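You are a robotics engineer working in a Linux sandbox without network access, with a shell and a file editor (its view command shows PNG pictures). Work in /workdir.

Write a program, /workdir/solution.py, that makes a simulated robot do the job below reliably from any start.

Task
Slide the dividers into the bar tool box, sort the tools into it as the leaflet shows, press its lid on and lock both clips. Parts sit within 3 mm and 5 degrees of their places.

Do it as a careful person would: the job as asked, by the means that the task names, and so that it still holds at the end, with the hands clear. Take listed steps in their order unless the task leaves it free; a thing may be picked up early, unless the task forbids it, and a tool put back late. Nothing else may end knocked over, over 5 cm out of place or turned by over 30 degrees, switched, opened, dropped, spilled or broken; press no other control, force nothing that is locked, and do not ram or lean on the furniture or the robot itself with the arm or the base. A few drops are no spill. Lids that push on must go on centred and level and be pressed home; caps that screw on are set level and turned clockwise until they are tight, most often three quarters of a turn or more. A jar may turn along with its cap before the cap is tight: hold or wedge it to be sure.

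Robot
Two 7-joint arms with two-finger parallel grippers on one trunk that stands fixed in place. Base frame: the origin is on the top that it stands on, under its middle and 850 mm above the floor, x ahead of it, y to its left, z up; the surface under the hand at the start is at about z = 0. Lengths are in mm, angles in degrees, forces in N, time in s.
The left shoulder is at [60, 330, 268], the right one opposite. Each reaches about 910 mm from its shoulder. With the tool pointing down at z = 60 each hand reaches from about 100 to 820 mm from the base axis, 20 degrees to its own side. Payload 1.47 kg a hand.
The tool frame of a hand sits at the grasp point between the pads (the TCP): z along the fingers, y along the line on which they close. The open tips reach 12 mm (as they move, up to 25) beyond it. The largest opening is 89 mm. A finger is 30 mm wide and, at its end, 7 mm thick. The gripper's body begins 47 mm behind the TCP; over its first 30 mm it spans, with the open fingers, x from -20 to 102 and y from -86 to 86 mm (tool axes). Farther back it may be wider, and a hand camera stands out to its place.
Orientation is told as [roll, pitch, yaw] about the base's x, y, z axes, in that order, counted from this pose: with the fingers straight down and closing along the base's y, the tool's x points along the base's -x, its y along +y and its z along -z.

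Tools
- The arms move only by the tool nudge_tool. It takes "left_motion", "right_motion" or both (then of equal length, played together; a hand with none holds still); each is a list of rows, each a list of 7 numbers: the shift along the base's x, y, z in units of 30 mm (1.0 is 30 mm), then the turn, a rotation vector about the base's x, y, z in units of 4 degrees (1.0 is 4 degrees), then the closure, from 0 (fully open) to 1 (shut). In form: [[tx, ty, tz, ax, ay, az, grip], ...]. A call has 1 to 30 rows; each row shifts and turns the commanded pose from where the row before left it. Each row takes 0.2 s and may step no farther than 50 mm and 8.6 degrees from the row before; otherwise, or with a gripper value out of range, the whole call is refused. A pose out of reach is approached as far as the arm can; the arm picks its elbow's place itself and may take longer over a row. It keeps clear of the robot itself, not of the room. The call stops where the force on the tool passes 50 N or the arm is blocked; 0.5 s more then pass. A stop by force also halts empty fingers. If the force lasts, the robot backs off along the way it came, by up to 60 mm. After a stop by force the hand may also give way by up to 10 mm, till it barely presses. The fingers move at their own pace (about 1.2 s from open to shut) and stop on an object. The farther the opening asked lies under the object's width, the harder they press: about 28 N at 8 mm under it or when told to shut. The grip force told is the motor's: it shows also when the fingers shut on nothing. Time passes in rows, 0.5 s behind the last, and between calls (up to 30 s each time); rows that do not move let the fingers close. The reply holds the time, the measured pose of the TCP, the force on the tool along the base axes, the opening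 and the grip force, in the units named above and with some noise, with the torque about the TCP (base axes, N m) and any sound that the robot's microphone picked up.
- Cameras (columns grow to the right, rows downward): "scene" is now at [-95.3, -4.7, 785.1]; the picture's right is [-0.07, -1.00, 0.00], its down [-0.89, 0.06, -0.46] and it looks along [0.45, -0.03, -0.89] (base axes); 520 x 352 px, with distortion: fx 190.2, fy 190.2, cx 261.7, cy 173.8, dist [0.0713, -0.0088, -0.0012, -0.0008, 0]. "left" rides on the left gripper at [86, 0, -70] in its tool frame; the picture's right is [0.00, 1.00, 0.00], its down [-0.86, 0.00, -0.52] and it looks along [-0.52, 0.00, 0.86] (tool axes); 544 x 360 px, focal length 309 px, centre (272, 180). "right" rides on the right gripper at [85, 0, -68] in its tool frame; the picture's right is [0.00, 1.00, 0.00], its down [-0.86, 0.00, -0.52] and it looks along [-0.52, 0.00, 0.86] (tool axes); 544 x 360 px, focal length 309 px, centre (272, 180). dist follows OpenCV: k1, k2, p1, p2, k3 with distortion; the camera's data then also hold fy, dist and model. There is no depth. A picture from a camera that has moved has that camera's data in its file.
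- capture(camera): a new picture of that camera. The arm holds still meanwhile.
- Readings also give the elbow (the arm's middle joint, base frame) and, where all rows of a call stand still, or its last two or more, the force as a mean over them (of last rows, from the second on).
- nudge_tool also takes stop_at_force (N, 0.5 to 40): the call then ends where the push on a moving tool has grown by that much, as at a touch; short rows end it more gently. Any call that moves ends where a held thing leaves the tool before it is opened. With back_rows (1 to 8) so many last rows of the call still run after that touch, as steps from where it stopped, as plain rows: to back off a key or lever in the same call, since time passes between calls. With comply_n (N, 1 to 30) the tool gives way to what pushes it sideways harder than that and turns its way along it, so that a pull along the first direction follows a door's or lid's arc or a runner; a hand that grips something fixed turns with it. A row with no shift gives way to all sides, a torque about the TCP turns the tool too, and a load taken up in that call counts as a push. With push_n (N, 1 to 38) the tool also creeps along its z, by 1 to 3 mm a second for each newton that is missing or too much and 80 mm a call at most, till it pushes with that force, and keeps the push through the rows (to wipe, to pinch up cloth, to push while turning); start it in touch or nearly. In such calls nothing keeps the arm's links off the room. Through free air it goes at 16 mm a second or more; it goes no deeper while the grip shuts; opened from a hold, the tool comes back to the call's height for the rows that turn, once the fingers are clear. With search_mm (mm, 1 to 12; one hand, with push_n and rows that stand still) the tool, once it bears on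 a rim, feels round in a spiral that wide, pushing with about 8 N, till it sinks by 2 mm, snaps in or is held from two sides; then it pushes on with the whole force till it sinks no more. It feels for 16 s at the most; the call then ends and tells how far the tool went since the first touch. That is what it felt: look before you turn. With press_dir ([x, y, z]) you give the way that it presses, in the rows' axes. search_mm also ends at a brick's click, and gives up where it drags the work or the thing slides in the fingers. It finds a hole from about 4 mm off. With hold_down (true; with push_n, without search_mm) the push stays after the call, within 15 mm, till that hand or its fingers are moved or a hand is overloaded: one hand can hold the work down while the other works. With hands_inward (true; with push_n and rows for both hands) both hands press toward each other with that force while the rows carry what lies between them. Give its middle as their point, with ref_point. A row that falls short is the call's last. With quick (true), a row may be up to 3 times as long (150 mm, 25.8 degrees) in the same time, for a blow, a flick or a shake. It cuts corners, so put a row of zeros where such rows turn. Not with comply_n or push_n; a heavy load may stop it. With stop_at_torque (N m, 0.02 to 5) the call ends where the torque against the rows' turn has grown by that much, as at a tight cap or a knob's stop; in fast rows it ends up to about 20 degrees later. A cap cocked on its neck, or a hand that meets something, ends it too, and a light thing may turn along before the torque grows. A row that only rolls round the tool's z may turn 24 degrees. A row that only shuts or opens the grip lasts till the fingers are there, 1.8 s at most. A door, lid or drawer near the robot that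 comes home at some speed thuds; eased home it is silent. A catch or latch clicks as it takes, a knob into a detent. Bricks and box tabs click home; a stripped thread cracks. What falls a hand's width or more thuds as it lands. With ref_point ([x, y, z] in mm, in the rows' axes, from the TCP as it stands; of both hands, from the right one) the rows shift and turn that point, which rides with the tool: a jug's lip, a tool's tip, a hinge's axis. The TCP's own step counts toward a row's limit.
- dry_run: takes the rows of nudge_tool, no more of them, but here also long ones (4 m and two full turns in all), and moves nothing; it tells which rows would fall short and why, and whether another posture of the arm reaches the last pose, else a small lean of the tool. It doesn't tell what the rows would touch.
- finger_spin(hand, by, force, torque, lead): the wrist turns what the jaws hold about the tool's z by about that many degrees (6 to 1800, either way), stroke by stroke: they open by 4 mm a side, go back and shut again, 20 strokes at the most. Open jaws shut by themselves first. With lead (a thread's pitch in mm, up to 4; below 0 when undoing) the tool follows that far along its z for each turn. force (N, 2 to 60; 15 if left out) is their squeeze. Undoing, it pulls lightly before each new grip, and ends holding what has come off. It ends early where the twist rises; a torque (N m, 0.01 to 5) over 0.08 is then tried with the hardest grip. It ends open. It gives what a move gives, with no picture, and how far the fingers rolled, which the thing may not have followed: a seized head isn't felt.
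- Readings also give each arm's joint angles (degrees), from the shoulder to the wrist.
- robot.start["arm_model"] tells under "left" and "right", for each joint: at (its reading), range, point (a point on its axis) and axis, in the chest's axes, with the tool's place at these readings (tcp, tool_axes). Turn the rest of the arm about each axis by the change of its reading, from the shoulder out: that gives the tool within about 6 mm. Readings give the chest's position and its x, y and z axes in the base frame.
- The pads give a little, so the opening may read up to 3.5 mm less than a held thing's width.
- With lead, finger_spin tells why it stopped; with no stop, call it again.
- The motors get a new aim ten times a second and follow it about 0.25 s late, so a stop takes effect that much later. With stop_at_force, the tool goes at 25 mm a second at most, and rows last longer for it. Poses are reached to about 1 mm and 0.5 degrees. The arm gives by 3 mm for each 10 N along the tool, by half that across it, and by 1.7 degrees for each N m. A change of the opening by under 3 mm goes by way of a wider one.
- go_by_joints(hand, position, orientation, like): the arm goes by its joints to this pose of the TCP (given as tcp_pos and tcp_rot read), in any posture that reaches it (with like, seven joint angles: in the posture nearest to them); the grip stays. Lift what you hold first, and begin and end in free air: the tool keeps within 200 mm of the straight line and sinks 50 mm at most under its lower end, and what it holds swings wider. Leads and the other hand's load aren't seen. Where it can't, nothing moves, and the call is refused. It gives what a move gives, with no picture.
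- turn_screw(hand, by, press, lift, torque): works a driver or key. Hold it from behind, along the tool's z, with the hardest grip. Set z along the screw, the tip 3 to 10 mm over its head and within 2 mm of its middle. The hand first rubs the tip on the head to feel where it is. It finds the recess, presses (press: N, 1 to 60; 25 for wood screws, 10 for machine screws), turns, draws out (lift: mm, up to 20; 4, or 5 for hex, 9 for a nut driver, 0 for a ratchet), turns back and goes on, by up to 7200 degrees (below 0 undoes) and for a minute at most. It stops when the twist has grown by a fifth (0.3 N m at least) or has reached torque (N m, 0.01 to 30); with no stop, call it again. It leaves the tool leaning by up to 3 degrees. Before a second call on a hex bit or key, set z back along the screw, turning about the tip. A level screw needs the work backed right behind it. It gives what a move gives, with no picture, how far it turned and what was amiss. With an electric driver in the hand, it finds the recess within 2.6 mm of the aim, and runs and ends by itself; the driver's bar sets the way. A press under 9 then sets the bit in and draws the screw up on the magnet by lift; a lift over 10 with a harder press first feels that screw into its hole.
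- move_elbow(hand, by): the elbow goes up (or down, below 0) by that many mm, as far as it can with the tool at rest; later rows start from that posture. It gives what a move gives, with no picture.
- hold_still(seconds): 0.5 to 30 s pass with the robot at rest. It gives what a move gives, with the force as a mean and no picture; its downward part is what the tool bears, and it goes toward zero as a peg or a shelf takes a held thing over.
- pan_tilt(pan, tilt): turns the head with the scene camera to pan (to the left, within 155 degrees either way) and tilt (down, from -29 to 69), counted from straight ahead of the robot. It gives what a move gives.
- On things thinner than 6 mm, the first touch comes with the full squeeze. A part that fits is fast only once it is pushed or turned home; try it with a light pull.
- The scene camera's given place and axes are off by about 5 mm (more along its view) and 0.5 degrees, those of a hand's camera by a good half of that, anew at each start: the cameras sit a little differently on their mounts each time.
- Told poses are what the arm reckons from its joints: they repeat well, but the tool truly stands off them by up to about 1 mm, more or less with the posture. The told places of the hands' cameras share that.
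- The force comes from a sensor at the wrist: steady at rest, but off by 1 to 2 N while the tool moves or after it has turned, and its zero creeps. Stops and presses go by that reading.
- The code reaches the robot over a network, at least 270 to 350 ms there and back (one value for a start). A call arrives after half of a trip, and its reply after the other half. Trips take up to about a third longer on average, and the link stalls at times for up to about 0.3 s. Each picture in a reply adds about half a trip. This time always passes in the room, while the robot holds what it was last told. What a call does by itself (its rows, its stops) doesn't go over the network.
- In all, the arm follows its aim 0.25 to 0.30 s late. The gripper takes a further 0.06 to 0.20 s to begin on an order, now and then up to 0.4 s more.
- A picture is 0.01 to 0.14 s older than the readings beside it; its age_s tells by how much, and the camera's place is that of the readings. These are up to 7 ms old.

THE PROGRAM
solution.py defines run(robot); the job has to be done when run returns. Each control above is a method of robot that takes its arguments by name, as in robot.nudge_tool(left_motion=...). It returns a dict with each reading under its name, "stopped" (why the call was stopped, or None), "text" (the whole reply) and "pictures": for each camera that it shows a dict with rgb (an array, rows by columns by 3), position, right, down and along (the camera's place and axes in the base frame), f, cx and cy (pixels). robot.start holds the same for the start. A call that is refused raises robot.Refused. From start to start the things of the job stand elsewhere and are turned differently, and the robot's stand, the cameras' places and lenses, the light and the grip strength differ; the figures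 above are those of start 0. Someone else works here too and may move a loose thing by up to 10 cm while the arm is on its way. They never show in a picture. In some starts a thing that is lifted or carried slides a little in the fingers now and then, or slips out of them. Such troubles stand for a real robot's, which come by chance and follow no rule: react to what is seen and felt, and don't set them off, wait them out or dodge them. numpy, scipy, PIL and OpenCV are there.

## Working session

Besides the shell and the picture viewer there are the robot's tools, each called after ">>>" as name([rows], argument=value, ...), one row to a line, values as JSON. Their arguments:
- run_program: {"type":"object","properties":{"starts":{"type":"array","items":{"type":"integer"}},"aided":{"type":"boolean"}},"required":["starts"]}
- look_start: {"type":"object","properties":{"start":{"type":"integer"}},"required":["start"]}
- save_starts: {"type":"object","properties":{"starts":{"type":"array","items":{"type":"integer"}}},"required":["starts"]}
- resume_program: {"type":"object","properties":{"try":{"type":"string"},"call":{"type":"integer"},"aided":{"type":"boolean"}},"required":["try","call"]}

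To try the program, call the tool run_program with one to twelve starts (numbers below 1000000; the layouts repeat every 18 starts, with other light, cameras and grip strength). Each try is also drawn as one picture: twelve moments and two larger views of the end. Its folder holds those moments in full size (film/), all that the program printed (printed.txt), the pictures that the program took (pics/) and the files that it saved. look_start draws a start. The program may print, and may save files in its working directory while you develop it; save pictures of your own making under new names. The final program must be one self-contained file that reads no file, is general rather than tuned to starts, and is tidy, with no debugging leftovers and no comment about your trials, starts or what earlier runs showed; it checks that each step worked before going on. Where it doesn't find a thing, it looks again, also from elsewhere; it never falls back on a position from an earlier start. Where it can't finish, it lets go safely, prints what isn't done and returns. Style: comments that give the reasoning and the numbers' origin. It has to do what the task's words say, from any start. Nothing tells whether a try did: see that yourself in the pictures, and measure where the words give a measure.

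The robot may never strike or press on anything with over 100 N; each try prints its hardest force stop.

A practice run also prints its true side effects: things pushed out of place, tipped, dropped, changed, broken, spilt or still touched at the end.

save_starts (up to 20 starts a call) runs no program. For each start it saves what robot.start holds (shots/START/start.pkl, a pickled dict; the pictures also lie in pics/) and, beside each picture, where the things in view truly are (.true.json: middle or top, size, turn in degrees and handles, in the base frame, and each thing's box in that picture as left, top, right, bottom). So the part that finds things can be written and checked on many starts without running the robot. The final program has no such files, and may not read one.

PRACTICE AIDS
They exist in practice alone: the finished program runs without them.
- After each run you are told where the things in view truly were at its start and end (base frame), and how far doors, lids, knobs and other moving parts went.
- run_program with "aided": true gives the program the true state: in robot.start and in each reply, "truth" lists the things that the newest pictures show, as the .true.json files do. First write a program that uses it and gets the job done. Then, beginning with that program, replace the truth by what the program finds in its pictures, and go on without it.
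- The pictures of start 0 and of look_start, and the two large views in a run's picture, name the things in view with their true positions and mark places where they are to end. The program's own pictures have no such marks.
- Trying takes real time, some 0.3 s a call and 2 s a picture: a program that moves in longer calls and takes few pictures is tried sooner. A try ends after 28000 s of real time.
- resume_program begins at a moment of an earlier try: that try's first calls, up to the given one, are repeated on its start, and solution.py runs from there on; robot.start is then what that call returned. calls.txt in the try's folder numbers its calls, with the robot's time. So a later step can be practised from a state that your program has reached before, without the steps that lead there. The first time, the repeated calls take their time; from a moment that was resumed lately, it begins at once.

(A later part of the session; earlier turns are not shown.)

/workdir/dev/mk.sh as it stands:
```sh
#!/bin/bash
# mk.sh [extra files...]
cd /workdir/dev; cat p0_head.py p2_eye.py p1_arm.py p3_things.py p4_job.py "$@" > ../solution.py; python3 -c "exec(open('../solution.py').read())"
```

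```bash
cd /workdir/dev; cat p0_head.py p4_job.py
```

```text
"""Pack the bar tool box as its leaflet shows, press the lid on and lock both clips.

Lengths are in mm, angles in degrees, forces in N.  A pose is a 4 x 4 matrix.  The box's own
frame has its origin on the table under the box's middle, x along the long side and y toward
the back, that is away from the label, as in the leaflet's view from above.
"""
import collections
import contextlib
import itertools

import cv2
import numpy as np
from scipy.spatial.transform import Rotation


class Trouble(Exception):
    """A step has not worked; the text says what was seen or felt."""


class Lost(Trouble):
    """The thing that was carried is no longer between the fingers."""


class Missing(Trouble):
    """A thing has been sought everywhere in vain."""


class NoWay(Trouble):
    """The arm cannot get to a pose with room to spare."""


def by_first(option):
    """Options are tuples that begin with their cost or their score."""
    return option[0]


# ---------------------------------------------------------------------------------------------
# Poses
# ---------------------------------------------------------------------------------------------

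UP = np.array([0.0, 0.0, 1.0])
FINGERS_DOWN = np.diag([-1.0, 1.0, -1.0])       # the tool's axes at roll = pitch = yaw = 0


def rot(axis, angle):
    """Turn about x, y or z (axis 0, 1, 2); an array of angles gives an array of matrices."""
    angle = np.radians(np.asarray(angle, float))
    i, j = (axis + 1) % 3, (axis + 2) % 3
    out = np.zeros(angle.shape + (3, 3))
    out[..., axis, axis] = 1
    out[..., i, i] = out[..., j, j] = np.cos(angle)
    out[..., j, i] = np.sin(angle)
    out[..., i, j] = -np.sin(angle)
    return out


def pose(at=(0, 0, 0), axes=None, roll=0.0, pitch=0.0, yaw=0.0):
    out = np.eye(4)
    out[:3, :3] = rot(2, yaw) @ rot(1, pitch) @ rot(0, roll) if axes is None else axes
    out[:3, 3] = at
    return out


def tool_pose(at, yaw=0.0, pitch=0.0, roll=0.0):
    return pose(at, rot(2, yaw) @ rot(1, pitch) @ rot(0, roll) @ FINGERS_DOWN)


def inverse(frame):
    return pose(-frame[:3, 3] @ frame[:3, :3], frame[:3, :3].T)


def apply(frame, points):
    return np.asarray(points, float) @ frame[:3, :3].T + frame[:3, 3]


def shifted(frame, by):
    return pose(frame[:3, 3] + by, frame[:3, :3])


def raised(frame, by):
    return shifted(frame, UP * by)


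def backed(tool, by):
    return tool @ pose(-UP * by)


def at_height(frame, z):
    return raised(frame, z - frame[2, 3])


def turn_of(vector):
    return Rotation.from_rotvec(vector, degrees=True).as_matrix()


def difference(start, end):
    """The shift and the rotation vector, in base axes, that lead from one pose to another."""
    turn = Rotation.from_matrix(end[:3, :3] @ start[:3, :3].T)
    return end[:3, 3] - start[:3, 3], turn.as_rotvec(degrees=True)


def heading(vector):
    return float(np.degrees(np.arctan2(vector[1], vector[0])))


def angle_between(a, b):
    return float(np.degrees(np.arccos(np.clip(np.dot(a, b), -1, 1))))


def wrap(angle, period=360.0):
    return (angle + period / 2) % period - period / 2


def length(vectors):
    return np.linalg.norm(vectors, axis=-1)


def unit(vectors):
    return vectors / np.maximum(length(vectors), 1e-9)[..., None]



# ---------------------------------------------------------------------------------------------
# The job
# ---------------------------------------------------------------------------------------------

TABLE_MIDDLE, TABLE_REACH = pose([300, 0, 0]), (360, 660)       # all that the hands can get at
LEAFLET = [Piece(apply(pose(pitch=27), slab((0,), 210, 148.5)), LIGHT)]     # A3, leaning back
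LEAFLET_EDGES = [Piece(slab(67, 210, (z,)), LIGHT, 1, lambda p, z=z: p[:, 0] * z > 5000)
                 for z in (-132, 132)]
PITCHERS = [Piece(corners * scale + at, cue)
            for scale, at in ((1, 0), ([0.95, 0.95, 0.9], [159, -130, 0]))
            for corners, cue in ((ring(92, 298), LIGHT),
                                 (np.vstack([ring(96, 270, 295), ring(72, 0)]), ANY))]
TRAY = [Piece(slab(140, 155, (10,), 8), YELLOW)]
RACK = [(0, 0, 0), (75, -40, 0), (-75, -40, 0), (-95, -80, 0)]      # the dividers' pegs on a tray

# A clip is 26 long and 83 wide, and turns about x = 130.5, z = 70.  Open, it hangs down too
# steeply to be pushed shut from outside, so the shut fingers first bear on its side and draw it
# up.  Then their edge pushes it home, beside its thumb tab.  These are the tracks of their tips.
CLIP_LIFT = [(136.3 + 26 * np.cos(turn), 62, 46 + 26 * np.sin(turn))
             for turn in np.radians([-50, -30, -10, 10, 30])]
CLIP_PUSH = [(176, 31, 60), (150, 31, 78)]
# The hand's lean away from the clip's side and its yaw, as far as they keep it off the lid.
CLIP_STANCES = [(0, 0), (0, 180), (12, 0), (12, 180), (25, 180), (-12, 0), (-12, 180)]
# Where the other hand may bear on the lid meanwhile: round its handle.
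LID_SPOTS = [(-85, 0), (-55, 40), (-55, -40), (-15, 40), (-15, -40)]

STRAIGHT_ENOUGH = 3.5       # the task allows 5 degrees

Route = collections.namedtuple('Route', 'cost arm grasp spin joints where into_box')
Team = collections.namedtuple('Team', 'cost arm side path joints press press_joints')


def views_of(frame, views, count=3):
    """The views that show a pose nearest to their middle."""
    point = frame[None, :3, 3]
    views = sorted(views, key=lambda view: abs(view.project(point)[0] - view.centre)
                   + 300 * (not view.shows(view.project(point))[0]))
    return views[:count]


def detect(pieces, start, views, radius, turns=(0,), count=4, settle=None):
    """(agreement, pose) for the likeliest poses of a thing, the best first."""
    found = []
    for frame in search(pieces, start, views, radius, turns, count):
        frame = settle(frame) if settle else frame
        near = views_of(frame, views)
        frame = fit(pieces, frame, near, (0, 1, 5) if len(turns) > 1 else (0, 1),
                    reaches=(5, 3, 2, 1.5))
        found.append((agreement(pieces, frame, near), frame))
    return sorted(found, key=by_first, reverse=True)


def polish(thing, frame, views):
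    """(agreement, pose) after fits from all round a pose: one alone can stick at a wrong edge."""
    pieces, free = thing.looks(frame), thing.freedom(frame)
    best = agreement(pieces, frame, views), frame
    level = rot(2, heading(frame[:, 0 if abs(frame[2, 2]) > 0.7 else 2]))
    offsets = [(x, y, 0) for x in range(-25, 26, 5) for y in (-5, 0, 5) if abs(x * y) <= 25]
    offsets += [(0, y, turn) for y in (-2, 2) for turn in (-2.5, 2.5) if 5 in free]
    for _ in range(3):
        score, frame = best
        for x, y, turn in offsets:
            start = pose(frame[:3, 3] + level @ (x, y, 0), rot(2, turn) @ frame[:3, :3])
            found = fit(pieces, start, views, free)
            best = max(best, (agreement(pieces, found, views), found), key=by_first)
        if best[0] < score + 0.02:
            break
    return best


def pin_down(thing, frame, views):
    """(agreement, pose) of a thing that may be propped up; `frame` is its pose if it is not."""
    def judged(frame):
        return agreement(pieces, frame, views), frame

    def best_of(frames):
        return max(map(judged, frames), key=by_first)

    def near(frame):
        return search(pieces, frame, views, 15, np.arange(-12, 13, 3), step=2)[0]

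    pieces, starts = thing.looks(frame), []
    for lift in (0, 7, 15, 25, 38, 55):
        starts.append(raised(frame, lift))
        for axis, half in zip(frame[:3, :3].T, thing.half):
            if abs(axis[2]) < 0.5 and 0 < lift < half / 2:
                slope = np.cross(UP, axis) * np.degrees(lift / half)
                starts += [pose(starts[-1][:3, 3], turn_of(sign * slope) @ frame[:3, :3])
                           for sign in (1, -1)]
    level = polish(thing, near(frame), views)
    fits = [fit(pieces, near(start), views, range(6), reaches=(7, 5, 3, 2, 1.5))
            for start in starts]
    propped = best_of([level[1]] + [found for found in fits if found[2, :3] @ frame[2, :3] > 0.8])
    frame = propped[1] if propped[0] > level[0] + 0.05 else level[1]
    return best_of(frame @ double for double in [pose(), *thing.doubles]
                   if thing.looks(frame @ double) is pieces)


class Job:
    def __init__(self, robot):
        self.robot = robot
        self.room = Room()
        self.arms = left, right = Arm(robot, 'left', self.room), Arm(robot, 'right', self.room)
        left.other, right.other = right, left
        self.box = Box('box')
        self.things = packing_list()
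        self.trays = []
        self.open_clips = {'right clip': 0, 'left clip': 180}
        self.working = left
        self.lost_near = TABLE_MIDDLE
        self.doubted = np.inf       # see still_there

    # Finding things

    def note(self, thing, frame):
        thing.pose = frame
        self.room.groups[thing.name] = thing.blocks()

    def ground(self, point):
        """The height of what a thing stands on there."""
        for frame, half, height in [(self.box.pose, (120, 90), FLOOR)] + [
                (tray, (140, 155), TRAY_FLOOR) for tray in self.trays]:
            if frame is not None and all(abs(apply(inverse(frame), point)[:2]) < half):
                return height
        return 0.0

    def grounded(self, thing, frame):
        if thing is self.box:
            return at_height(frame, 0)
        return raised(frame, self.ground(frame[:3, 3]) - thing.heights(frame)[0])

    def spot(self, thing, views, start, radius, turn=180, count=3, sure=None):
        """Find a thing within so many mm and degrees of a pose, where no other one is known."""
        step = min(15, 300 / length(thing.half[:2]))
        turns = np.arange(-turn, turn, step) if 5 in thing.freedom(start) else (0,)
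        for score, frame in detect(thing.looks(start), start, views, radius, turns, count,
                                   lambda frame: self.grounded(thing, frame)):
            if score >= (sure or thing.sure) and not self.taken(thing, frame):
                self.note(thing, frame)
                return True
        return False

    def sightings(self, thing, views, middle, radius, lift=0.0):
        """(agreement, pose) for the ways in which a thing may show in views, however it lies."""
        def settle(frame):
            return raised(self.grounded(thing, frame), lift)

        found, step = [], min(15, 300 / length(thing.half[:2]))
        for rest in [*thing.rests(), *thing.leanings]:
            start = settle(pose(middle[:3, 3]) @ rest)
            turns = np.arange(0, 360, step) if 5 in thing.freedom(start) else (0,)
            found += detect(thing.looks(start), start, views, radius, turns, 8, settle)
        return [(score, frame) for score, frame in found
                if score > 0.75 * thing.sure_fallen and not self.taken(thing, frame)]

    def taken(self, thing, frame):
        """Whether another thing is known to be where this one seems to be."""
        if thing is self.box:
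            lid = self.things[-1]
            return lid.pose is not None and lid.covers(apply(frame, UP * 20))
        spine = apply(self.grounded(thing, frame),
                      np.outer(np.linspace(-0.7, 0.7, 21), [thing.half[0], 0, 0]))
        # The leaflet's drawings look like the things, but nothing can lie inside what is fixed.
        middle = np.append(frame[:3, 3], 0)
        if self.room.gaps(middle, self.everything() + ['pegs'], self.arms[0].columns()) < -8:
            return True
        # What falls may knock other things away, so then only those count that look like it.
        return any(other.covers(spine) for other in self.things
                   if other is not thing and other.pose is not None
                   and (thing.plain or not thing.fallen or type(other) is type(thing)))

    def note_leaflet(self, frame):
        slope = [(0.51 * z + 33, 0, z + 5, 100, 210) for z in range(0, 265, 12)]
        beside = [(200, -600, 200, 200, 380)]           # a basket and bottles stand to its right
        self.room.groups['leaflet'] = blocks_in(at_height(frame, 0), slope + beside)

    def find_tall_things(self):
        """The leaflet and two pitchers stand in the arms' way; the head's camera finds them."""
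        views = []
        for pan in (0, 25):
            self.robot.pan_tilt(pan=pan, tilt=56)
            views.append(View(self.robot.capture(camera='scene')['pictures']['scene']))
        found = []
        for rough, pieces in ((LEAFLET_EDGES, LEAFLET), (PITCHERS, PITCHERS)):
            start = pose([650, 0, 133 * (pieces is LEAFLET)])
            frames = [fit(pieces, frame, views, reaches=(12, 8, 8)) for frame in
                      search(rough, start, views, (250, 700), range(-30, 31, 3), 5, step=5)]
            found.append(max(frames, key=lambda frame: agreement(pieces, frame, views)))
        leaflet, pitchers = found
        self.note_leaflet(leaflet)
        # Bodies and handles, 15 mm larger than they are because this camera is coarse.
        self.room.groups['pitchers'] = [
            block(*apply(pitchers, top), radius=radius) for top, radius in (
                ((-8, -8, 309), 112), ((-109, 30, 280), 40),
                ((140, -138, 285), 108), ((15, -160, 260), 35))]
        self.room.groups['unseen'] = [block(300, y, 260, 500, 200) for y in (900, -900)]
        return leaflet

    def survey(self, aside=0):
        """Pictures of the whole table, from 430 above it."""
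        views = []
        for arm in self.arms[::-1]:
            for x, y in ((340, 540), (430, 330), (450, 90), (270, 180), (120, 110)):
                target = [x + aside, arm.side * (y - aside), 0]
                spins = arm.outward(target) + 90 + aside + np.array([0, 30, -30])
                try:
                    views.append(arm.look(target, 430, spins))
                except NoWay:
                    continue
        return views

    def calibrate(self, arm):
        """Views of the box from several sides agree only if the camera's mount is right."""
        views, frame = [], self.box.pose
        for x, distance, spin in ((-90, 340, 0), (0, 270, 0), (0, 270, 180), (90, 340, 180)):
            for turn in (0, 30, -30):
                try:
                    views.append(arm.look(apply(frame, [x, 0, 50]), distance,
                                          [heading(frame[:, 0]) + spin + turn]))
                    break
                except NoWay:
                    continue
        # The box has many parallel edges, so a fit has to begin within 3 mm of the truth.
        fits = []
        for guess in itertools.product((-3, 3), (-3, 3), (-9, -3, 3, 9)):
            arm.mount[:] = pose(guess)
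            start = search(Box.pieces, frame, views, 12, np.arange(-3, 4, 1.5))[0]
            found = fit(Box.pieces, start, views, mount=arm.mount)
            fits.append((agreement(Box.pieces, found, views), found, arm.mount.copy()))
        _, frame, arm.mount[:] = max(fits, key=by_first)
< truncated lines 353-734 >
            in_hand = self.pick(thing, route)
            try:
                if route.where is None:
                    route, in_hand = self.hand_over(thing, route.arm, in_hand)
                    origin = self.grounded(thing, pose(origin[:3, 3], yaw=heading(origin[:, 0])))
                if not route.into_box:
                    return self.put_down(thing, route, in_hand, self.box.pose @ route.where)
                self.deliver(thing, route, in_hand)
            except Trouble:
                if route.arm.load is not None:
                    self.put_down(thing, route, in_hand, origin)
                raise
            route.arm.let_go(route.arm.width + thing.slack)
            self.note(thing, self.box.pose @ thing.place)
        except Lost:
            thing.fallen = True
            self.lost_near = shifted(origin, difference(origin, route.arm.pose)[0] / 2)
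            if length((route.arm.pose - self.box.pose)[:2, 3]) < 150:   # perhaps into its place
                self.note(thing, self.box.pose @ thing.place)
            raise
        except Trouble:
            failed.append(first)
            raise
        finally:
            self.working = route.arm
            self.withdraw(route.arm)

    def put_down(self, thing, route, in_hand, where):
        """Set a thing down in a pose or, if there is no way to that, under the hand."""
        arm, hold = route.arm, Hold(route.arm, in_hand, np.eye(4))
        self.withdraw(arm)
        try:
            self.carry(thing, hold, where)
        except NoWay:
            where = self.grounded(thing, arm.pose @ in_hand)
        thing.fallen = not hold.set_down(where) or where[2, 2] < 0.99
        arm.let_go(route.grasp.opening)
        self.note(thing, where)

    @staticmethod
    def withdraw(arm):
        if arm.aim[2, 3] < 165:
            arm.move(raised(arm.aim, 10), at_height(arm.aim, 175))

    def approach(self, arm, tools, width, height, ignore):
        """Bring a hand above the best of some poses, and tell which that is."""
        paths = [(at_height(tool, 160), tool) for tool in tools]
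        cost, index, joints = self.easiest(arm, paths, width, ignore)
        if not np.isfinite(cost):
            raise NoWay(f'the {arm.name} hand does not get down to {tools[0][:3, 3].round()}')
        arm.other.park()
        arm.grip(width)
        arm.travel(paths[index][0], joints)
        if arm.feel(raised(tools[index], height), 5) > 5:
            raise Trouble(f'something is in the way of the {arm.name} hand')
        return tools[index]

    def reach_in(self, tools, width, height):
        """The same for poses in the box, and for the hand that saw the box last."""
        arm = self.working
        return arm, self.approach(arm, self.box.pose @ tools, width, height, self.everything())

    def draw_out(self, thing):
        """Where the fingers have no room beside a thing, their tips bear on it and draw it out."""
        def room(shift):
            frames = np.linspace(thing.pose, shifted(thing.pose, shift), 6)
            balls = place_balls(frames, thing.balls())
            gaps = self.room.gaps(balls, [thing.name], arm.columns()).min(1)
            cramped = min(Room.gaps_to(balls[-1], arm.cramped()).max(), 0)
            return min(gaps[-1], 40) + 5 * min(gaps.min(), 20) + cramped / 2 - length(shift) / 10

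        arm, thing.seen_by = thing.seen_by or self.working, None
        shift = max(np.vstack([ring(far, 0) for far in (12, 25, 45, 70)]), key=room)
        top = at_height(thing.pose, thing.heights(thing.pose)[1])[:3, 3]
        for lean, arm in itertools.product((0, 30, 50), (arm, arm.other)):
            tools = [pose(top + UP * lean / 10, yaw=yaw, roll=side * lean) @ pinch([0, 0, 0], 0)
                     for yaw in range(0, 360, 20) for side in (1, -1)]
            with contextlib.suppress(NoWay):
                tool = self.approach(arm, tools, 0, 20, [thing.name, 'pegs'])
                break
        else:
            return
        try:
            thing.fallen, self.box.seen_by = True, None
            arm.feel(raised(tool, 10 - top[2]), 2, step=3)
            arm.press(2.5, -UP)
            arm.press(2.5, -UP, tool, shifted(tool, shift))
            self.note(thing, shifted(thing.pose, shift / 2))
        finally:
            self.withdraw(arm)

    def nudge(self, thing, shift):
        arm = self.working
        try:
            return thing.nudge(self, shift)
        except Trouble:
            self.working = arm.other
            raise
        finally:
            self.withdraw(arm)

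    def pack(self, thing):
        thing.packed, failed, nudges, reason = False, [], 0, 'it does not stay in its place'
        for attempt in range(12):
            try:
                if thing.pose is None:
                    self.hunt(thing, self.lost_near)
                if self.near_place(thing):
                    self.inspect(thing, self.working)
                    shift, angle = thing.misplacement(self.box.pose)
                    off = max(length(shift) / thing.near_enough, angle / STRAIGHT_ENOUGH)
                    if off < (1 if attempt < 3 else 1.3):
                        break
                    nudges += 1
                    if nudges % 5 and self.nudge(thing, shift):
                        continue
                    if not thing.retrievable:
                        print(f'{thing.name}: seen {length(shift):.1f} mm off, and left so')
                        break
                self.transfer(thing, failed)
            except Trouble as trouble:
                if isinstance(trouble, Missing) and isinstance(reason, Missing):
                    raise
                reason = trouble
                print(f'{thing.name}: {trouble}')
        else:
            raise Trouble(f'{thing.name}: {reason}')
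        thing.packed = True

    # The clips

    def clip_ways(self, end):
        """(cost, arm, side, path) for one hand to stroke a clip shut, the easiest first."""
        ways = []
        for arm, side, (lean, yaw) in itertools.product(self.arms, (1, -1), CLIP_STANCES):
            beside = np.array([(156, 62, 128), *CLIP_LIFT, (176, 60, 60)])
            beside -= (0, lean / 2.4, lean / 7)     # leaning fingers touch it with their very tips
            tips = pose(roll=-side * lean) @ pinch([0, 0, 0], 0, yaw)
            path = end @ [pose([x, side * y, z]) @ tips for x, y, z in [*beside, *CLIP_PUSH]]
            gap = arm.hand_gap(path, 0, self.everything()).min()
            cost = arm.plan(path[[0, 1, -1]])[0] if gap > 4 else np.inf
            if np.isfinite(cost):
                cost += (max(lean / 2, -2 * lean) + max(30 - gap, 0)) / 10
                ways.append((cost, arm, side, path))
        return sorted(ways, key=by_first)

    def clip_teams(self, end):
        """Ways to stroke a clip, each with a pose in which the other hand steadies the box."""
        teams = []
        for own_cost, arm, side, path in self.clip_ways(end):
            if sum(team.cost < own_cost + 3 for team in teams) >= 3:
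                break
            stroking, options = arm.plan(path[-1:])[1], []
            for (x, y), yaw, pitch in itertools.product(LID_SPOTS, range(0, 360, 90), (0, 25, -25)):
                press = end @ pinch([x, y, LID_TOP + abs(pitch) / 4], 0, yaw, pitch)
                if arm.other.hand_gap(press, 0, self.everything()) > 10:
                    cost, joints = arm.other.plan([raised(press, 60), press], stroking)
                    if np.isfinite(cost):
                        cost += (abs(pitch) - x + abs(y - 31 * side) / 2) / 25
                        options.append((cost, press, joints))
            for cost, press, joints in sorted(options, key=by_first)[:3]:
                beside, first = arm.plan(path[[0, 1, -1]], joints)
                if np.isfinite(beside):
                    teams.append(Team(own_cost + cost + beside, arm, side, path, first,
                                      press, joints))
                    break
        return sorted(teams, key=lambda team: team.cost)

    def make_room(self, home):
        """If a clip is too near the robot's own body, slide the box out by its rim.

        It stays well within the 50 mm and 30 degrees by which things may end off their `home`.
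        """
        def cost(frame):
            near = min(frame, frame @ HALF_TURN, key=lambda end: end[0, 0])
            return min((team.cost for team in self.clip_teams(near)), default=np.inf)

        def room(frame):
            balls = place_balls(frame, Box.footprint)
            return self.room.gaps(balls, self.contents(), self.room.ground[1:]).min()

        origin = self.box.pose
        if cost(origin) < 9:
            return
        if length(difference(home, origin)[0]) > 40:    # someone else has put it here
            home = origin
        frames = [shifted(home, rot(2, toward) @ (32, 0, 0)) @ pose(yaw=yaw)
                  for yaw in (0, 20, -20) for toward in (0, 45, -45)]
        frames = [frame for frame in frames if room(frame) > min(8, room(origin) - 1)]
        goal = min([origin] + frames, key=cost)
        if goal is origin:
            return
        grasps = [pinch([x, y, RIM - 14], 4, yaw) for yaw in (0, 180)
                  for x, y in ((0, 92), (70, 92), (-70, 92), (81, -92))]
        options = [(np.inf, None, None, None)]
        for arm, grasp in itertools.product(self.arms, grasps):
            path = np.array([raised(origin @ grasp, 65), origin @ grasp, goal @ grasp])
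            if arm.hand_gap(path, 24, self.contents()).min() > 10:
                options.append((*arm.plan(path), arm, grasp))
        _, joints, arm, grasp = min(options, key=by_first)
        if arm is None:
            return
        self.see_box(arm)
        tool = self.box.pose @ grasp
        arm.grip(24)
        arm.travel(raised(tool, 65), joints)
        try:
            if arm.feel(tool, 3) < 3:
                arm.grip(0)
                arm.feel(goal @ grasp, 6, step=3)
        finally:
            arm.grip(24)
            self.withdraw(arm)
        self.note(self.box, goal)
        self.see_box(arm)

    @staticmethod
    def stroke_clip(team, end, hanging):
        """The box slides at 1 N and a clip takes 5, so the other hand bears down on the lid."""
        arm, helper = team.arm, team.arm.other
        above, lift, corner, push = team.path[0], team.path[1:6], team.path[6], team.path[7:]
        inward, sideways = -end[:3, 0], -team.side * end[:3, 1]
        arm.park()
        arm.grip(0)
        helper.grip(0)
        helper.travel(raised(team.press, 60), team.press_joints)
        helper.steer(raised(team.press, 8), step=15)
        helper.press(16, helper.downward(), hold_down=True)
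        try:
            arm.travel(above, team.joints)
            if hanging and arm.feel(lift[0], 4) < 3:
                arm.press(4, sideways, wait=4)
                arm.press(4, sideways, *lift)
                arm.move(shifted(arm.aim, -8 * sideways), step=4)
            else:
                arm.move(above, shifted(above, -20 * inward))
            if arm.move(corner, push[0], stop_at_force=8):
                arm.press(5, inward, wait=3)
                # The finger rises with the clip till that leans by 30 degrees.  Any longer and
                # it would lift the box's end and set the whisk rolling.
                for _ in range(5):
                    if apply(inverse(end) @ arm.pose, UP * tip_reach(0))[0] > 162:
                        arm.press(5, inward, arm.pose, shifted(arm.pose, 4 * UP + 2.5 * inward))
                free = shifted(arm.pose, -4 * inward)
                arm.move(free, at_height(free, push[1][2, 3]), step=3)
                for force in (7, 7, 10, 14):
                    if 'click' not in arm.heard:
                        arm.press(force, inward, wait=1.6)
            arm.move(shifted(arm.aim, -8 * inward), step=4)
            arm.move(raised(arm.aim, 25), above, step=15)
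            arm.park()
        finally:
            helper.move(shifted(helper.aim, -16 * helper.downward()), step=2)
            helper.move(raised(helper.aim, 60))

    def lock(self, name):
        """A clip clicks as it locks.  One that has only been raised stays up and is pushed anew."""
        hanging, choice = True, 0
        for _ in range(6):
            end = self.box.pose @ pose(yaw=self.open_clips[name])
            teams = self.clip_teams(end)
            if not teams:
                break
            team = teams[int(choice) % len(teams)]
            team.arm.heard = ''
            try:
                self.stroke_clip(team, end, hanging)
                choice += 0.5       # a way that can be gone gets a second chance
            except Trouble as trouble:
                print(f'{name}: {trouble}')
                choice += 1
            views = [self.see_box(team.arm.other)]
            end = self.box.pose @ pose(yaw=self.open_clips[name])
            # A hanging clip agrees with its outline by 0.95, a locked one by 0.55 at the most.
            hanging = agreement(Box.clips[:1], end, views) > 0.72
            if 'click' in team.arm.heard and not hanging:
                del self.open_clips[name]
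                return

    def do(self):
        self.take_stock()
        home = self.box.pose
        *contents, lid = self.things
        for thing in contents:
            if isinstance(thing, Whisk):    # it would roll if the box were moved later
                self.make_room(home)
            self.pack(thing)
        # What has play in its compartment may have been shifted by the work beside it.
        for name in ('charger', 'sticker roll', 'cup 3', 'white straws', 'whisk'):
            self.pack(next(thing for thing in contents if thing.name == name))
        self.pack(lid)
        # From now on the lid is all that can be seen of the box.
        self.box.pieces = [piece._replace(corners=apply(lid.place, piece.corners))
                           for piece in lid.pieces]
        self.see_box(self.working)
        for name in list(self.open_clips):
            self.lock(name)

    def leave(self):
        """Set down whatever is still held, and take the hands away."""
        for arm in self.arms:
            try:
                if arm.load is not None:
                    arm.feel(at_height(arm.pose, 25), 3)
                    arm.let_go(arm.width + 10)
                self.withdraw(arm)
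                arm.park()
            except (Trouble, self.robot.Refused) as trouble:
                print(f'The {arm.name} arm stays where it is: {trouble}')


def run(robot):
    job = Job(robot)
    try:
        job.do()
    except Exception as trouble:        # whatever has gone wrong, the hands must let go safely
        print(f'Stopped: {trouble!r}')
    job.leave()
    undone = [thing.name for thing in job.things if not thing.packed] + list(job.open_clips)
    print(f'Not done: {", ".join(undone)}.' if undone else 'The box is packed, shut and locked.')
```

```bash
cd /workdir/dev; sed -n 228,618p p4_job.py
```

```text
            start = search(Box.pieces, frame, views, 12, np.arange(-3, 4, 1.5))[0]
            found = fit(Box.pieces, start, views, mount=arm.mount)
            fits.append((agreement(Box.pieces, found, views), found, arm.mount.copy()))
        _, frame, arm.mount[:] = max(fits, key=by_first)
        frame = fit(Box.pieces, frame, views, mount=arm.mount)
        self.note(self.box, max((frame, frame @ HALF_TURN),
                                key=lambda frame: agreement(Box.marks, frame, views)))
        return views

    def take_stock(self):
        for arm in self.arms:
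            arm.park()
        leaflet = self.find_tall_things()
        views, lid = [], self.things[-1]
        for aside in (0, 50, -50):
            views += self.survey(aside)
            self.trays = [frame for _, frame in detect(TRAY, TABLE_MIDDLE, views, TABLE_REACH,
                                                       np.arange(0, 180, 1.5))[:2]]
            # The lid comes first because it could be taken for the box.
            self.spot(lid, views, raised(TABLE_MIDDLE, 24), TABLE_REACH, 90)
            if self.spot(self.box, views, TABLE_MIDDLE, TABLE_REACH, 90, 6, sure=0.3):
                break
        else:
            raise Trouble('the box is nowhere to be seen')
        for tray in self.trays:
            self.room.ground += blocks_in(tray, [(0, 0, TRAY_FLOOR, 140, 155)])
        for arm in self.arms:
            views += self.calibrate(arm)
        self.note_leaflet(fit(LEAFLET, leaflet, views, reaches=(25, 15, 8, 5)))
        dividers = self.things[:4]
        rack = [Piece(slab(*divider.half) + at, BLUE) for divider, at in zip(dividers, RACK)]
        score, frame = detect(rack, raised(TABLE_MIDDLE, TRAY_FLOOR + 27.5), views, TABLE_REACH,
                              np.arange(0, 360, 2), 12)[0]
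        if score > 0.5:
            self.room.groups['pegs'] = blocks_in(frame, [(0, -40, -20, 135, 46)])
            for divider, at in zip(dividers, RACK):
                self.note(divider, frame @ pose(at))
        for thing in sorted(self.things[4:], key=lambda thing: isinstance(thing, Cup)):
            self.spot(thing, views, raised(TABLE_MIDDLE, thing.half[2] + 3), TABLE_REACH, 90, 8,
                      sure=0.85 * thing.sure)

    def leads(self, thing, around):
        """Batches of sightings: near a pose, on the whole table, and from other standpoints."""
        arm = self.arms[int(around[1, 3] < 0)]
        with contextlib.suppress(NoWay):
            yield self.sightings(thing, [arm.look(around[:3, 3] * (1, 1, 0), 430)], around, 220)
            views = [self.see_box(arm)]     # in the box, or on top of the dividers
            yield [sighting for lift in (0, 25, 52)
                   for sighting in self.sightings(thing, views, self.box.pose, 125, lift)]
        for aside in (0, 50):
            views = self.survey(aside)
            yield self.sightings(thing, views, TABLE_MIDDLE, TABLE_REACH)
            # The views of a thing that is propped up do not coincide, so each is searched alone.
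            yield [sighting for view in views
                   for sighting in self.sightings(thing, [view], TABLE_MIDDLE, TABLE_REACH)]

    def hunt(self, thing, around):
        """Search for a thing that may have fallen, and look closely at the likeliest spots."""
        thing.fallen, found, tried = True, [(0, None, None)], []
        for sightings in self.leads(thing, around):
            limit = len(tried) + 4
            for _, frame in sorted(sightings, key=by_first, reverse=True):
                if len(tried) == limit or found[-1][0] > thing.sure + 0.22:
                    break
                if all(length(frame[:2, 3] - spot) > 30 for spot in tried):
                    tried.append(frame[:2, 3])
                    arm = self.arms[int(frame[1, 3] < 0)]
                    self.note(thing, frame)
                    with contextlib.suppress(NoWay):
                        found.append((*self.examine(thing, arm), arm))
            score, frame, thing.seen_by = max(found, key=by_first)
            if score > thing.sure_fallen:
                return self.note(thing, frame)
            self.forget(thing)
        raise Missing(f'the {thing.name} is nowhere to be seen')

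    def examine(self, thing, arm):
        """(agreement, pose) of a fallen thing in two close views from different sides."""
        views = [thing.close_view(arm), arm.look(thing.pose[:3, 3], 250, tilts=(30, 45, 15))]
        sightings = self.sightings(thing, views[:1], thing.pose, 40)
        lift = (thing.pose - self.grounded(thing, thing.pose))[2, 3]
        if lift > 15:
            sightings += self.sightings(thing, views[:1], thing.pose, 40, lift)
        sightings.sort(key=by_first, reverse=True)
        return max((pin_down(thing, frame, views) for _, frame in sightings[:3]),
                   key=by_first, default=(0, None))

    def locate(self, thing, arm):
        """A close view of a thing, which is sought farther and farther if it has been moved."""
        before, thing.seen_by = thing.pose, None
        if thing.fallen:
            score, frame = self.examine(thing, arm)
            if score < 0.9 * thing.sure_fallen:
                return self.hunt(thing, before)
            thing.seen_by = arm
            return self.note(thing, frame)
        for attempt in range(5):
            before, view = thing.pose, thing.close_view(arm)
            if not self.spot(thing, [view], before, 18, 12, 2):
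                views = self.survey(attempt * 15) if attempt else [arm.look(before[:3, 3], 400)]
                if not self.spot(thing, views, before, 130, 90) and thing is not self.box:
                    return self.hunt(thing, before)
            elif length(difference(before, thing.pose)[0]) < 12:
                self.note(thing, polish(thing, thing.pose, [view])[1])
                thing.seen_by = arm
                return view
        raise Missing(f'the {thing.name} cannot be made out')

    def see_box(self, arm):
        view = self.locate(self.box, arm)
        for thing in self.things:
            if thing.packed:
                self.note(thing, self.box.pose @ thing.place)
        return view

    def still_there(self, thing, arm):
        """A last look from the hand that is about to grip.  It is a poor view, so a doubt that
        a closer look has not borne out is not raised again."""
        if length(thing.pose[:3, 3] - self.doubted) < 5:
            return True
        pieces, views = thing.looks(thing.pose), [arm.view()]
        frame = fit(pieces, thing.pose, views, (0, 1), reaches=(3, 1.5))
        there = agreement(pieces, frame, views) > 0.6 * thing.sure
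        self.doubted = np.inf if there else thing.pose[:3, 3]
        return there

    def box_has_moved(self, arm):
        """The load may hide the box, so it counts as moved only if it shows better elsewhere."""
        box, views = self.box, [arm.view()]
        score, frame = detect(box.pieces, box.pose, views, 120, np.arange(-30, 31, 2), 2)[0]
        return (length(difference(box.pose, frame)[0]) > 15
                and score > max(0.6, agreement(box.pieces, box.pose, views) + 0.15))

    def near_place(self, thing):
        shift, angle = thing.misplacement(self.box.pose)
        return max(length(shift), angle) < 6 if thing.fallen else max(length(shift[:2]), angle) < 25

    def inspect(self, thing, arm):
        """Measure where a thing has come to lie in the box."""
        self.forget(thing)
        views = [self.see_box(arm)]
        start = self.box.pose @ thing.place
        turns = np.arange(-12, 13, 3) if 5 in thing.freedom(start) else (0,)
        frame = detect(thing.looks(start), start, views, 12, turns, 2)[0][1]
        score, frame = polish(thing, frame, views)
        if score < thing.sure_packed * (1 if thing.fallen else 0.7) or (
                isinstance(thing, Cup) and score < polish(thing, raised(frame, -14), views)[0]):
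            raise Trouble('it is not to be seen near its place')
        self.note(thing, self.box.pose @ thing.confined(inverse(self.box.pose) @ frame))
        thing.seen_by, thing.fallen = arm, False

    def forget(self, thing):
        thing.pose = None
        self.room.groups.pop(thing.name, None)

    # Choosing how to take a thing

    def contents(self):
        return ['box'] + [thing.name for thing in self.things if thing.packed]

    def everything(self):
        return ['box'] + [thing.name for thing in self.things]

    @staticmethod
    def hover(tool, thing, in_hand):
        return raised(tool, thing.carry_height - thing.heights(tool @ in_hand)[0])

    @staticmethod
    def easiest(arm, paths, width, ignore):
        """(cost, index, first posture) of the best of some straight ways down."""
        best = (np.inf, None, None)
        if not paths:
            return best
        paths = np.array([np.linspace(*path, 4) for path in paths])
        gaps = arm.hand_gap(paths, width, ignore).min(1)
        askew = abs(paths[:, -1, 2, 1])         # the slope of the line on which the fingers close
        tightness = ((45, 5, 0) - gaps[:, None]).clip(0) @ (1 / 12, 1 / 3, 2) + 20 * askew ** 2
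        # As a last resort the hand, which goes down by feel, may brush a neighbour.
        tightness[(gaps < -6) | (askew > 0.7)] = np.inf
        for index in np.argsort(tightness):
            if tightness[index] >= best[0]:
                break
            cost, joints = arm.plan(paths[index][[0, -1]])
            if cost + tightness[index] < best[0]:
                best = (cost + tightness[index], index, joints)
        return best

    def descents(self, thing, grasp, frames):
        tools = [frame @ grasp.frame for frame in frames]
        return [(self.hover(tool, thing, inverse(grasp.frame)), tool) for tool in tools]

    def best_release(self, thing, arm, grasp, spots=None):
        """(cost, pose in the box's frame) to let go at one of some spots, or else in its place."""
        if spots == []:
            return 0.0, None
        frames, ignore = (spots, []) if spots else (thing.releases(grasp), self.contents())
        cost, index, _ = self.easiest(arm, self.descents(thing, grasp, self.box.pose @ frames),
                                      grasp.width, ignore + [thing.name])
        return cost, frames[index or 0]

    def best_route(self, thing, grasps, failed, spots=None):
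        """The arm and the grasp that suit both the pick and the release best."""
        best = Route(np.inf, *[None] * 6)
        spins, around = thing.spins(), [] if thing.fallen else ['pegs']
        if self.near_place(thing):      # the fingers fit in only the way in which they came out
            spins, around = [pose(), HALF_TURN], self.contents()
        for grasp, arm in itertools.product(grasps, self.arms):
            cost = grasp.cost + 3 * sum(np.allclose(route.grasp.frame, grasp.frame)
                                        for route in failed if route.arm is arm)
            if cost >= best.cost:
                continue
            pick, spin, joints = self.easiest(arm, self.descents(thing, grasp, thing.pose @ spins),
                                              grasp.opening, around + [thing.name])
            if cost + pick >= best.cost:
                continue
            put, where = self.best_release(thing, arm, grasp, spots)
            if cost + pick + put < best.cost:
                best = Route(cost + pick + put, arm, grasp, spins[spin], joints, where,
                             spots is None)
        return best

    def free_spots(self, thing):
        """A few level spots on the table with much room round them."""
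        points = np.mgrid[180:481:20, -560:561:20, 5:6].reshape(3, -1).T
        radius = length(thing.half[:2])
        balls = np.c_[points, np.full(len(points), radius)]
        gaps = np.minimum(self.room.gaps(balls, [thing.name], self.arms[0].columns()),
                          Room.gaps_to(balls, self.arms[0].cramped()) + radius + 25)
        spots = []
        for index in np.argsort(-np.minimum(gaps, 90) + abs(points[:, 1]) / 15):
            levels = {self.ground(point) for point in points[index] + ring(radius + 12, 0)[::3]}
            if (gaps[index] > 20 and len(levels) == 1
                    and all(length(points[index] - spot) > 150 for spot in spots)):
                spots.append(points[index])
            if len(spots) == 3:
                break
        return spots

    def choose(self, thing, failed):
        """A route into the box or, failing that, to a spot where the thing can be gripped anew."""
        routes = [self.best_route(thing, thing.grasps(), failed)]
        for rank, rest in enumerate(thing.rests()):
            if routes[-1].cost < 15 + 6 * rank:
                break
            # If it cannot be stood up at once, it is at least laid down another way.
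            frames = [pose(yaw=yaw) @ rest for yaw in range(0, 360, 45)]
            frames = [frame for frame in frames
                      if not rank or frame[:, 2] @ thing.pose[:, 2] < 0.5 and frame[0, 2] > -0.5]
            # A divider would fall over again, so it is passed to the other hand instead.
            spots = [] if isinstance(thing, Divider) else [
                inverse(self.box.pose) @ self.grounded(thing, shifted(frame, spot))
                for spot in self.free_spots(thing) for frame in frames]
            if spots or isinstance(thing, Divider):
                detour = self.best_route(thing, thing.rough_grasps(), failed, spots)
                routes.append(detour._replace(cost=detour.cost + 6 * rank))
        route = min(routes, key=lambda option: option.cost)
        if route.arm is None:
            raise NoWay(f'no hand can get at the {thing.name}')
        return route

    # Packing

    @staticmethod
    def close_on(thing, arm, grasp, yielding=False):
        """Grip a thing; returns its pose in the tool's frame."""
        arm.grip(grasp.width - thing.squeeze, yielding)
        if abs(arm.width - grasp.width) > 2.5:
            missed = Trouble(f'the fingers closed to {arm.width} mm instead of {grasp.width}')
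            arm.grip(grasp.opening)
            raise missed
        # The pads centre and align the thing; along them it stays where it was.
        in_hand = inverse(grasp.frame)
        in_hand[[0, 2], 3] = (inverse(arm.pose) @ thing.pose)[[0, 2], 3]
        arm.load = place_balls(in_hand, thing.balls())
        return in_hand

    def pick(self, thing, route):
        """Grip and lift a thing; returns its pose in the tool's frame."""
        arm, grasp = route.arm, route.grasp
        tool = thing.pose @ route.spin @ grasp.frame
        arm.grip(grasp.opening)
        arm.travel(self.hover(tool, thing, inverse(grasp.frame)), route.joints)
        arm.feel(shifted(tool, 42 * unit(UP - tool[2, 1] * tool[:3, 1])), 5)    # along the pads
        there = thing.fallen or self.near_place(thing) or self.still_there(thing, arm)
        thing.seen_by = None
        if not there or arm.feel(tool, 4) > (6 if thing.fallen else 3):
            raise Trouble('it was not where it had been seen')
        in_hand = self.close_on(thing, arm, grasp)
        self.forget(thing)
        thing.fallen = False
        arm.move(raised(arm.aim, 14), step=7)
        arm.move(self.hover(arm.aim, thing, in_hand))
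        return in_hand

    def hand_over(self, thing, giver, in_hand):
        """Pass a thing to the other hand; the two lean toward each other at a right angle."""
        taker, options = giver.other, []
        for x, yaw, flip in itertools.product((400, 330), (0, 30, -30), thing.spins()):
            meeting = pose([x, 0, 270], yaw=yaw, roll=45 * giver.side) @ flip
            offer = meeting @ inverse(in_hand)
            cost, offering = giver.plan([offer, backed(offer, 70)])
            if offer[2, 2] > 0 or not np.isfinite(cost):
                continue
            for grasp, spin in itertools.product(thing.grasps(), thing.spins()):
                tool = meeting @ spin @ grasp.frame
                gap = ball_gap(place_balls(tool, hand_balls(30)),
                               place_balls(offer, hand_balls(62)))
                if gap > 4 and taker.hand_gap(np.array([tool, offer]), 62).min() > 25:
                    reach, joints = taker.plan([backed(tool, 90)], offering)
                    put, where = self.best_release(thing, taker, grasp)
                    total = cost + grasp.cost + reach + put + max(20 - gap, 0) / 3
                    options.append((Route(total, taker, grasp._replace(opening=30), spin, joints,
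                                          where, True), offer, offering))
        route, offer, offering = min(options, key=lambda option: option[0].cost, default=[None] * 3)
        if not options or not np.isfinite(route.cost):
            raise NoWay('the hands find no place to meet')
        giver.travel(offer, offering)
        thing.pose = giver.pose @ in_hand
        tool = thing.pose @ route.spin @ route.grasp.frame
        leaving = taker
        try:
            taker.grip(route.grasp.opening)
            taker.travel(backed(tool, 90), route.joints)
            if taker.feel(tool, 3) > 3:
                raise Trouble('the hands did not meet')
            in_hand = self.close_on(thing, taker, route.grasp, yielding=True)
            giver.let_go(62)
            leaving = giver
        finally:
            self.forget(thing)
            leaving.move(backed(leaving.aim, 70), step=15)
            leaving.park()
        return route, in_hand

    def carry(self, thing, hold, where):
        tool = hold.tool(where)
        above = self.hover(tool, thing, hold.in_hand)
        hold.arm.travel(above, hold.arm.plan([above, tool])[1])

    def deliver(self, thing, route, in_hand):
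        """Carry a thing to the box and bring it down; where it catches, try a little beside."""
        arm = route.arm
        for aside in thing.asides():
            where = shifted(route.where, aside)
            hold = Hold(arm, in_hand, self.box.pose)
            self.carry(thing, hold, where)
            if self.box_has_moved(arm):
                self.see_box(arm)
                hold.frame = self.box.pose
                self.carry(thing, hold, where)
            self.box.seen_by = None     # the least touch shifts it
            if thing.put(hold, where):
                return
            arm.move(self.hover(arm.aim, thing, in_hand), step=15)
        raise Trouble('it does not go down into its place')

    def prepare(self, thing, failed):
        """Choose a route, and have its arm look at the box and at the thing."""
        for _ in range(4):
            try:
                route = self.choose(thing, failed)
                arm = route.arm
            except NoWay:       # a closer look may show the room that seems to be lacking
                arm = self.arms[int(thing.pose[1, 3] < 0)]
                if thing.seen_by is not None:
                    self.draw_out(thing)
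                    raise
            if thing.seen_by is self.box.seen_by is arm:
                return route
            if self.near_place(thing):
                self.inspect(thing, arm)
                continue
            if self.box.seen_by is not arm:
                self.see_box(arm)
            self.locate(thing, arm)
        return self.choose(thing, failed)

    def transfer(self, thing, failed):
        """Move a thing into the box, or a stage nearer to that."""
        route = first = self.prepare(thing, failed)
        if len(failed) % 4 == 3 and not self.near_place(thing):
            failed.append(first)
            return self.draw_out(thing)
        origin = thing.pose @ route.spin
        try:
            route.arm.other.park()
            in_hand = self.pick(thing, route)
            try:
                if route.where is None:
                    route, in_hand = self.hand_over(thing, route.arm, in_hand)
                    origin = self.grounded(thing, pose(origin[:3, 3], yaw=heading(origin[:, 0])))
```

```bash
cd /workdir/dev; bash mk.sh dbg.py; (timeout 500 python3 fake.py 0 5 14 2>&1 | uniq | cut -c1-160 | tail -20)
```

```text
0 21s calls 293 ref 0 views 10
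5 23s calls 305 ref 0 views 10
14 43s calls 333 ref 0 views 10 | room [32.  0.] 20 | whisk: the left arm finds no clear way to [ 11. 200. 210.] x2 | wh0
```

```bash
cd /workdir/dev; (timeout 560 python3 fake.py 1 2 3 4 6 7 8 9 2>&1 | uniq | cut -c1-260 | tail -20) & (timeout 560 python3 fake.py 10 11 12 13 14 15 16 17 2>&1 | uniq | cut -c1-400 | tail -20); wait
```

```text
1 17s calls 294 ref 0 views 10
2 32s calls 332 ref 0 views 10
3 25s calls 304 ref 0 views 10
4 21s calls 296 ref 0 views 10
6 19s calls 302 ref 0 views 10
7 27s calls 313 ref 0 views 10
8 25s calls 297 ref 0 views 10 | right clip: the right arm finds no clear way to [151.  80. 153.]
9 37s calls 332 ref 0 views 10 | st0 x2
10 33s calls 303 ref 0 views 10
11 25s calls 313 ref 0 views 10 | st0
12 24s calls 325 ref 0 views 10 | ch0
13 21s calls 301 ref 0 views 10
14 42s calls 333 ref 0 views 10 | room [32.  0.] 20 | whisk: the left arm finds no clear way to [ 11. 200. 210.] x2 | wh0
15 22s calls 295 ref 0 views 10
16 32s calls 317 ref 0 views 10 | room [32.  0.] -20
17 20s calls 308 ref 0 views 10
```

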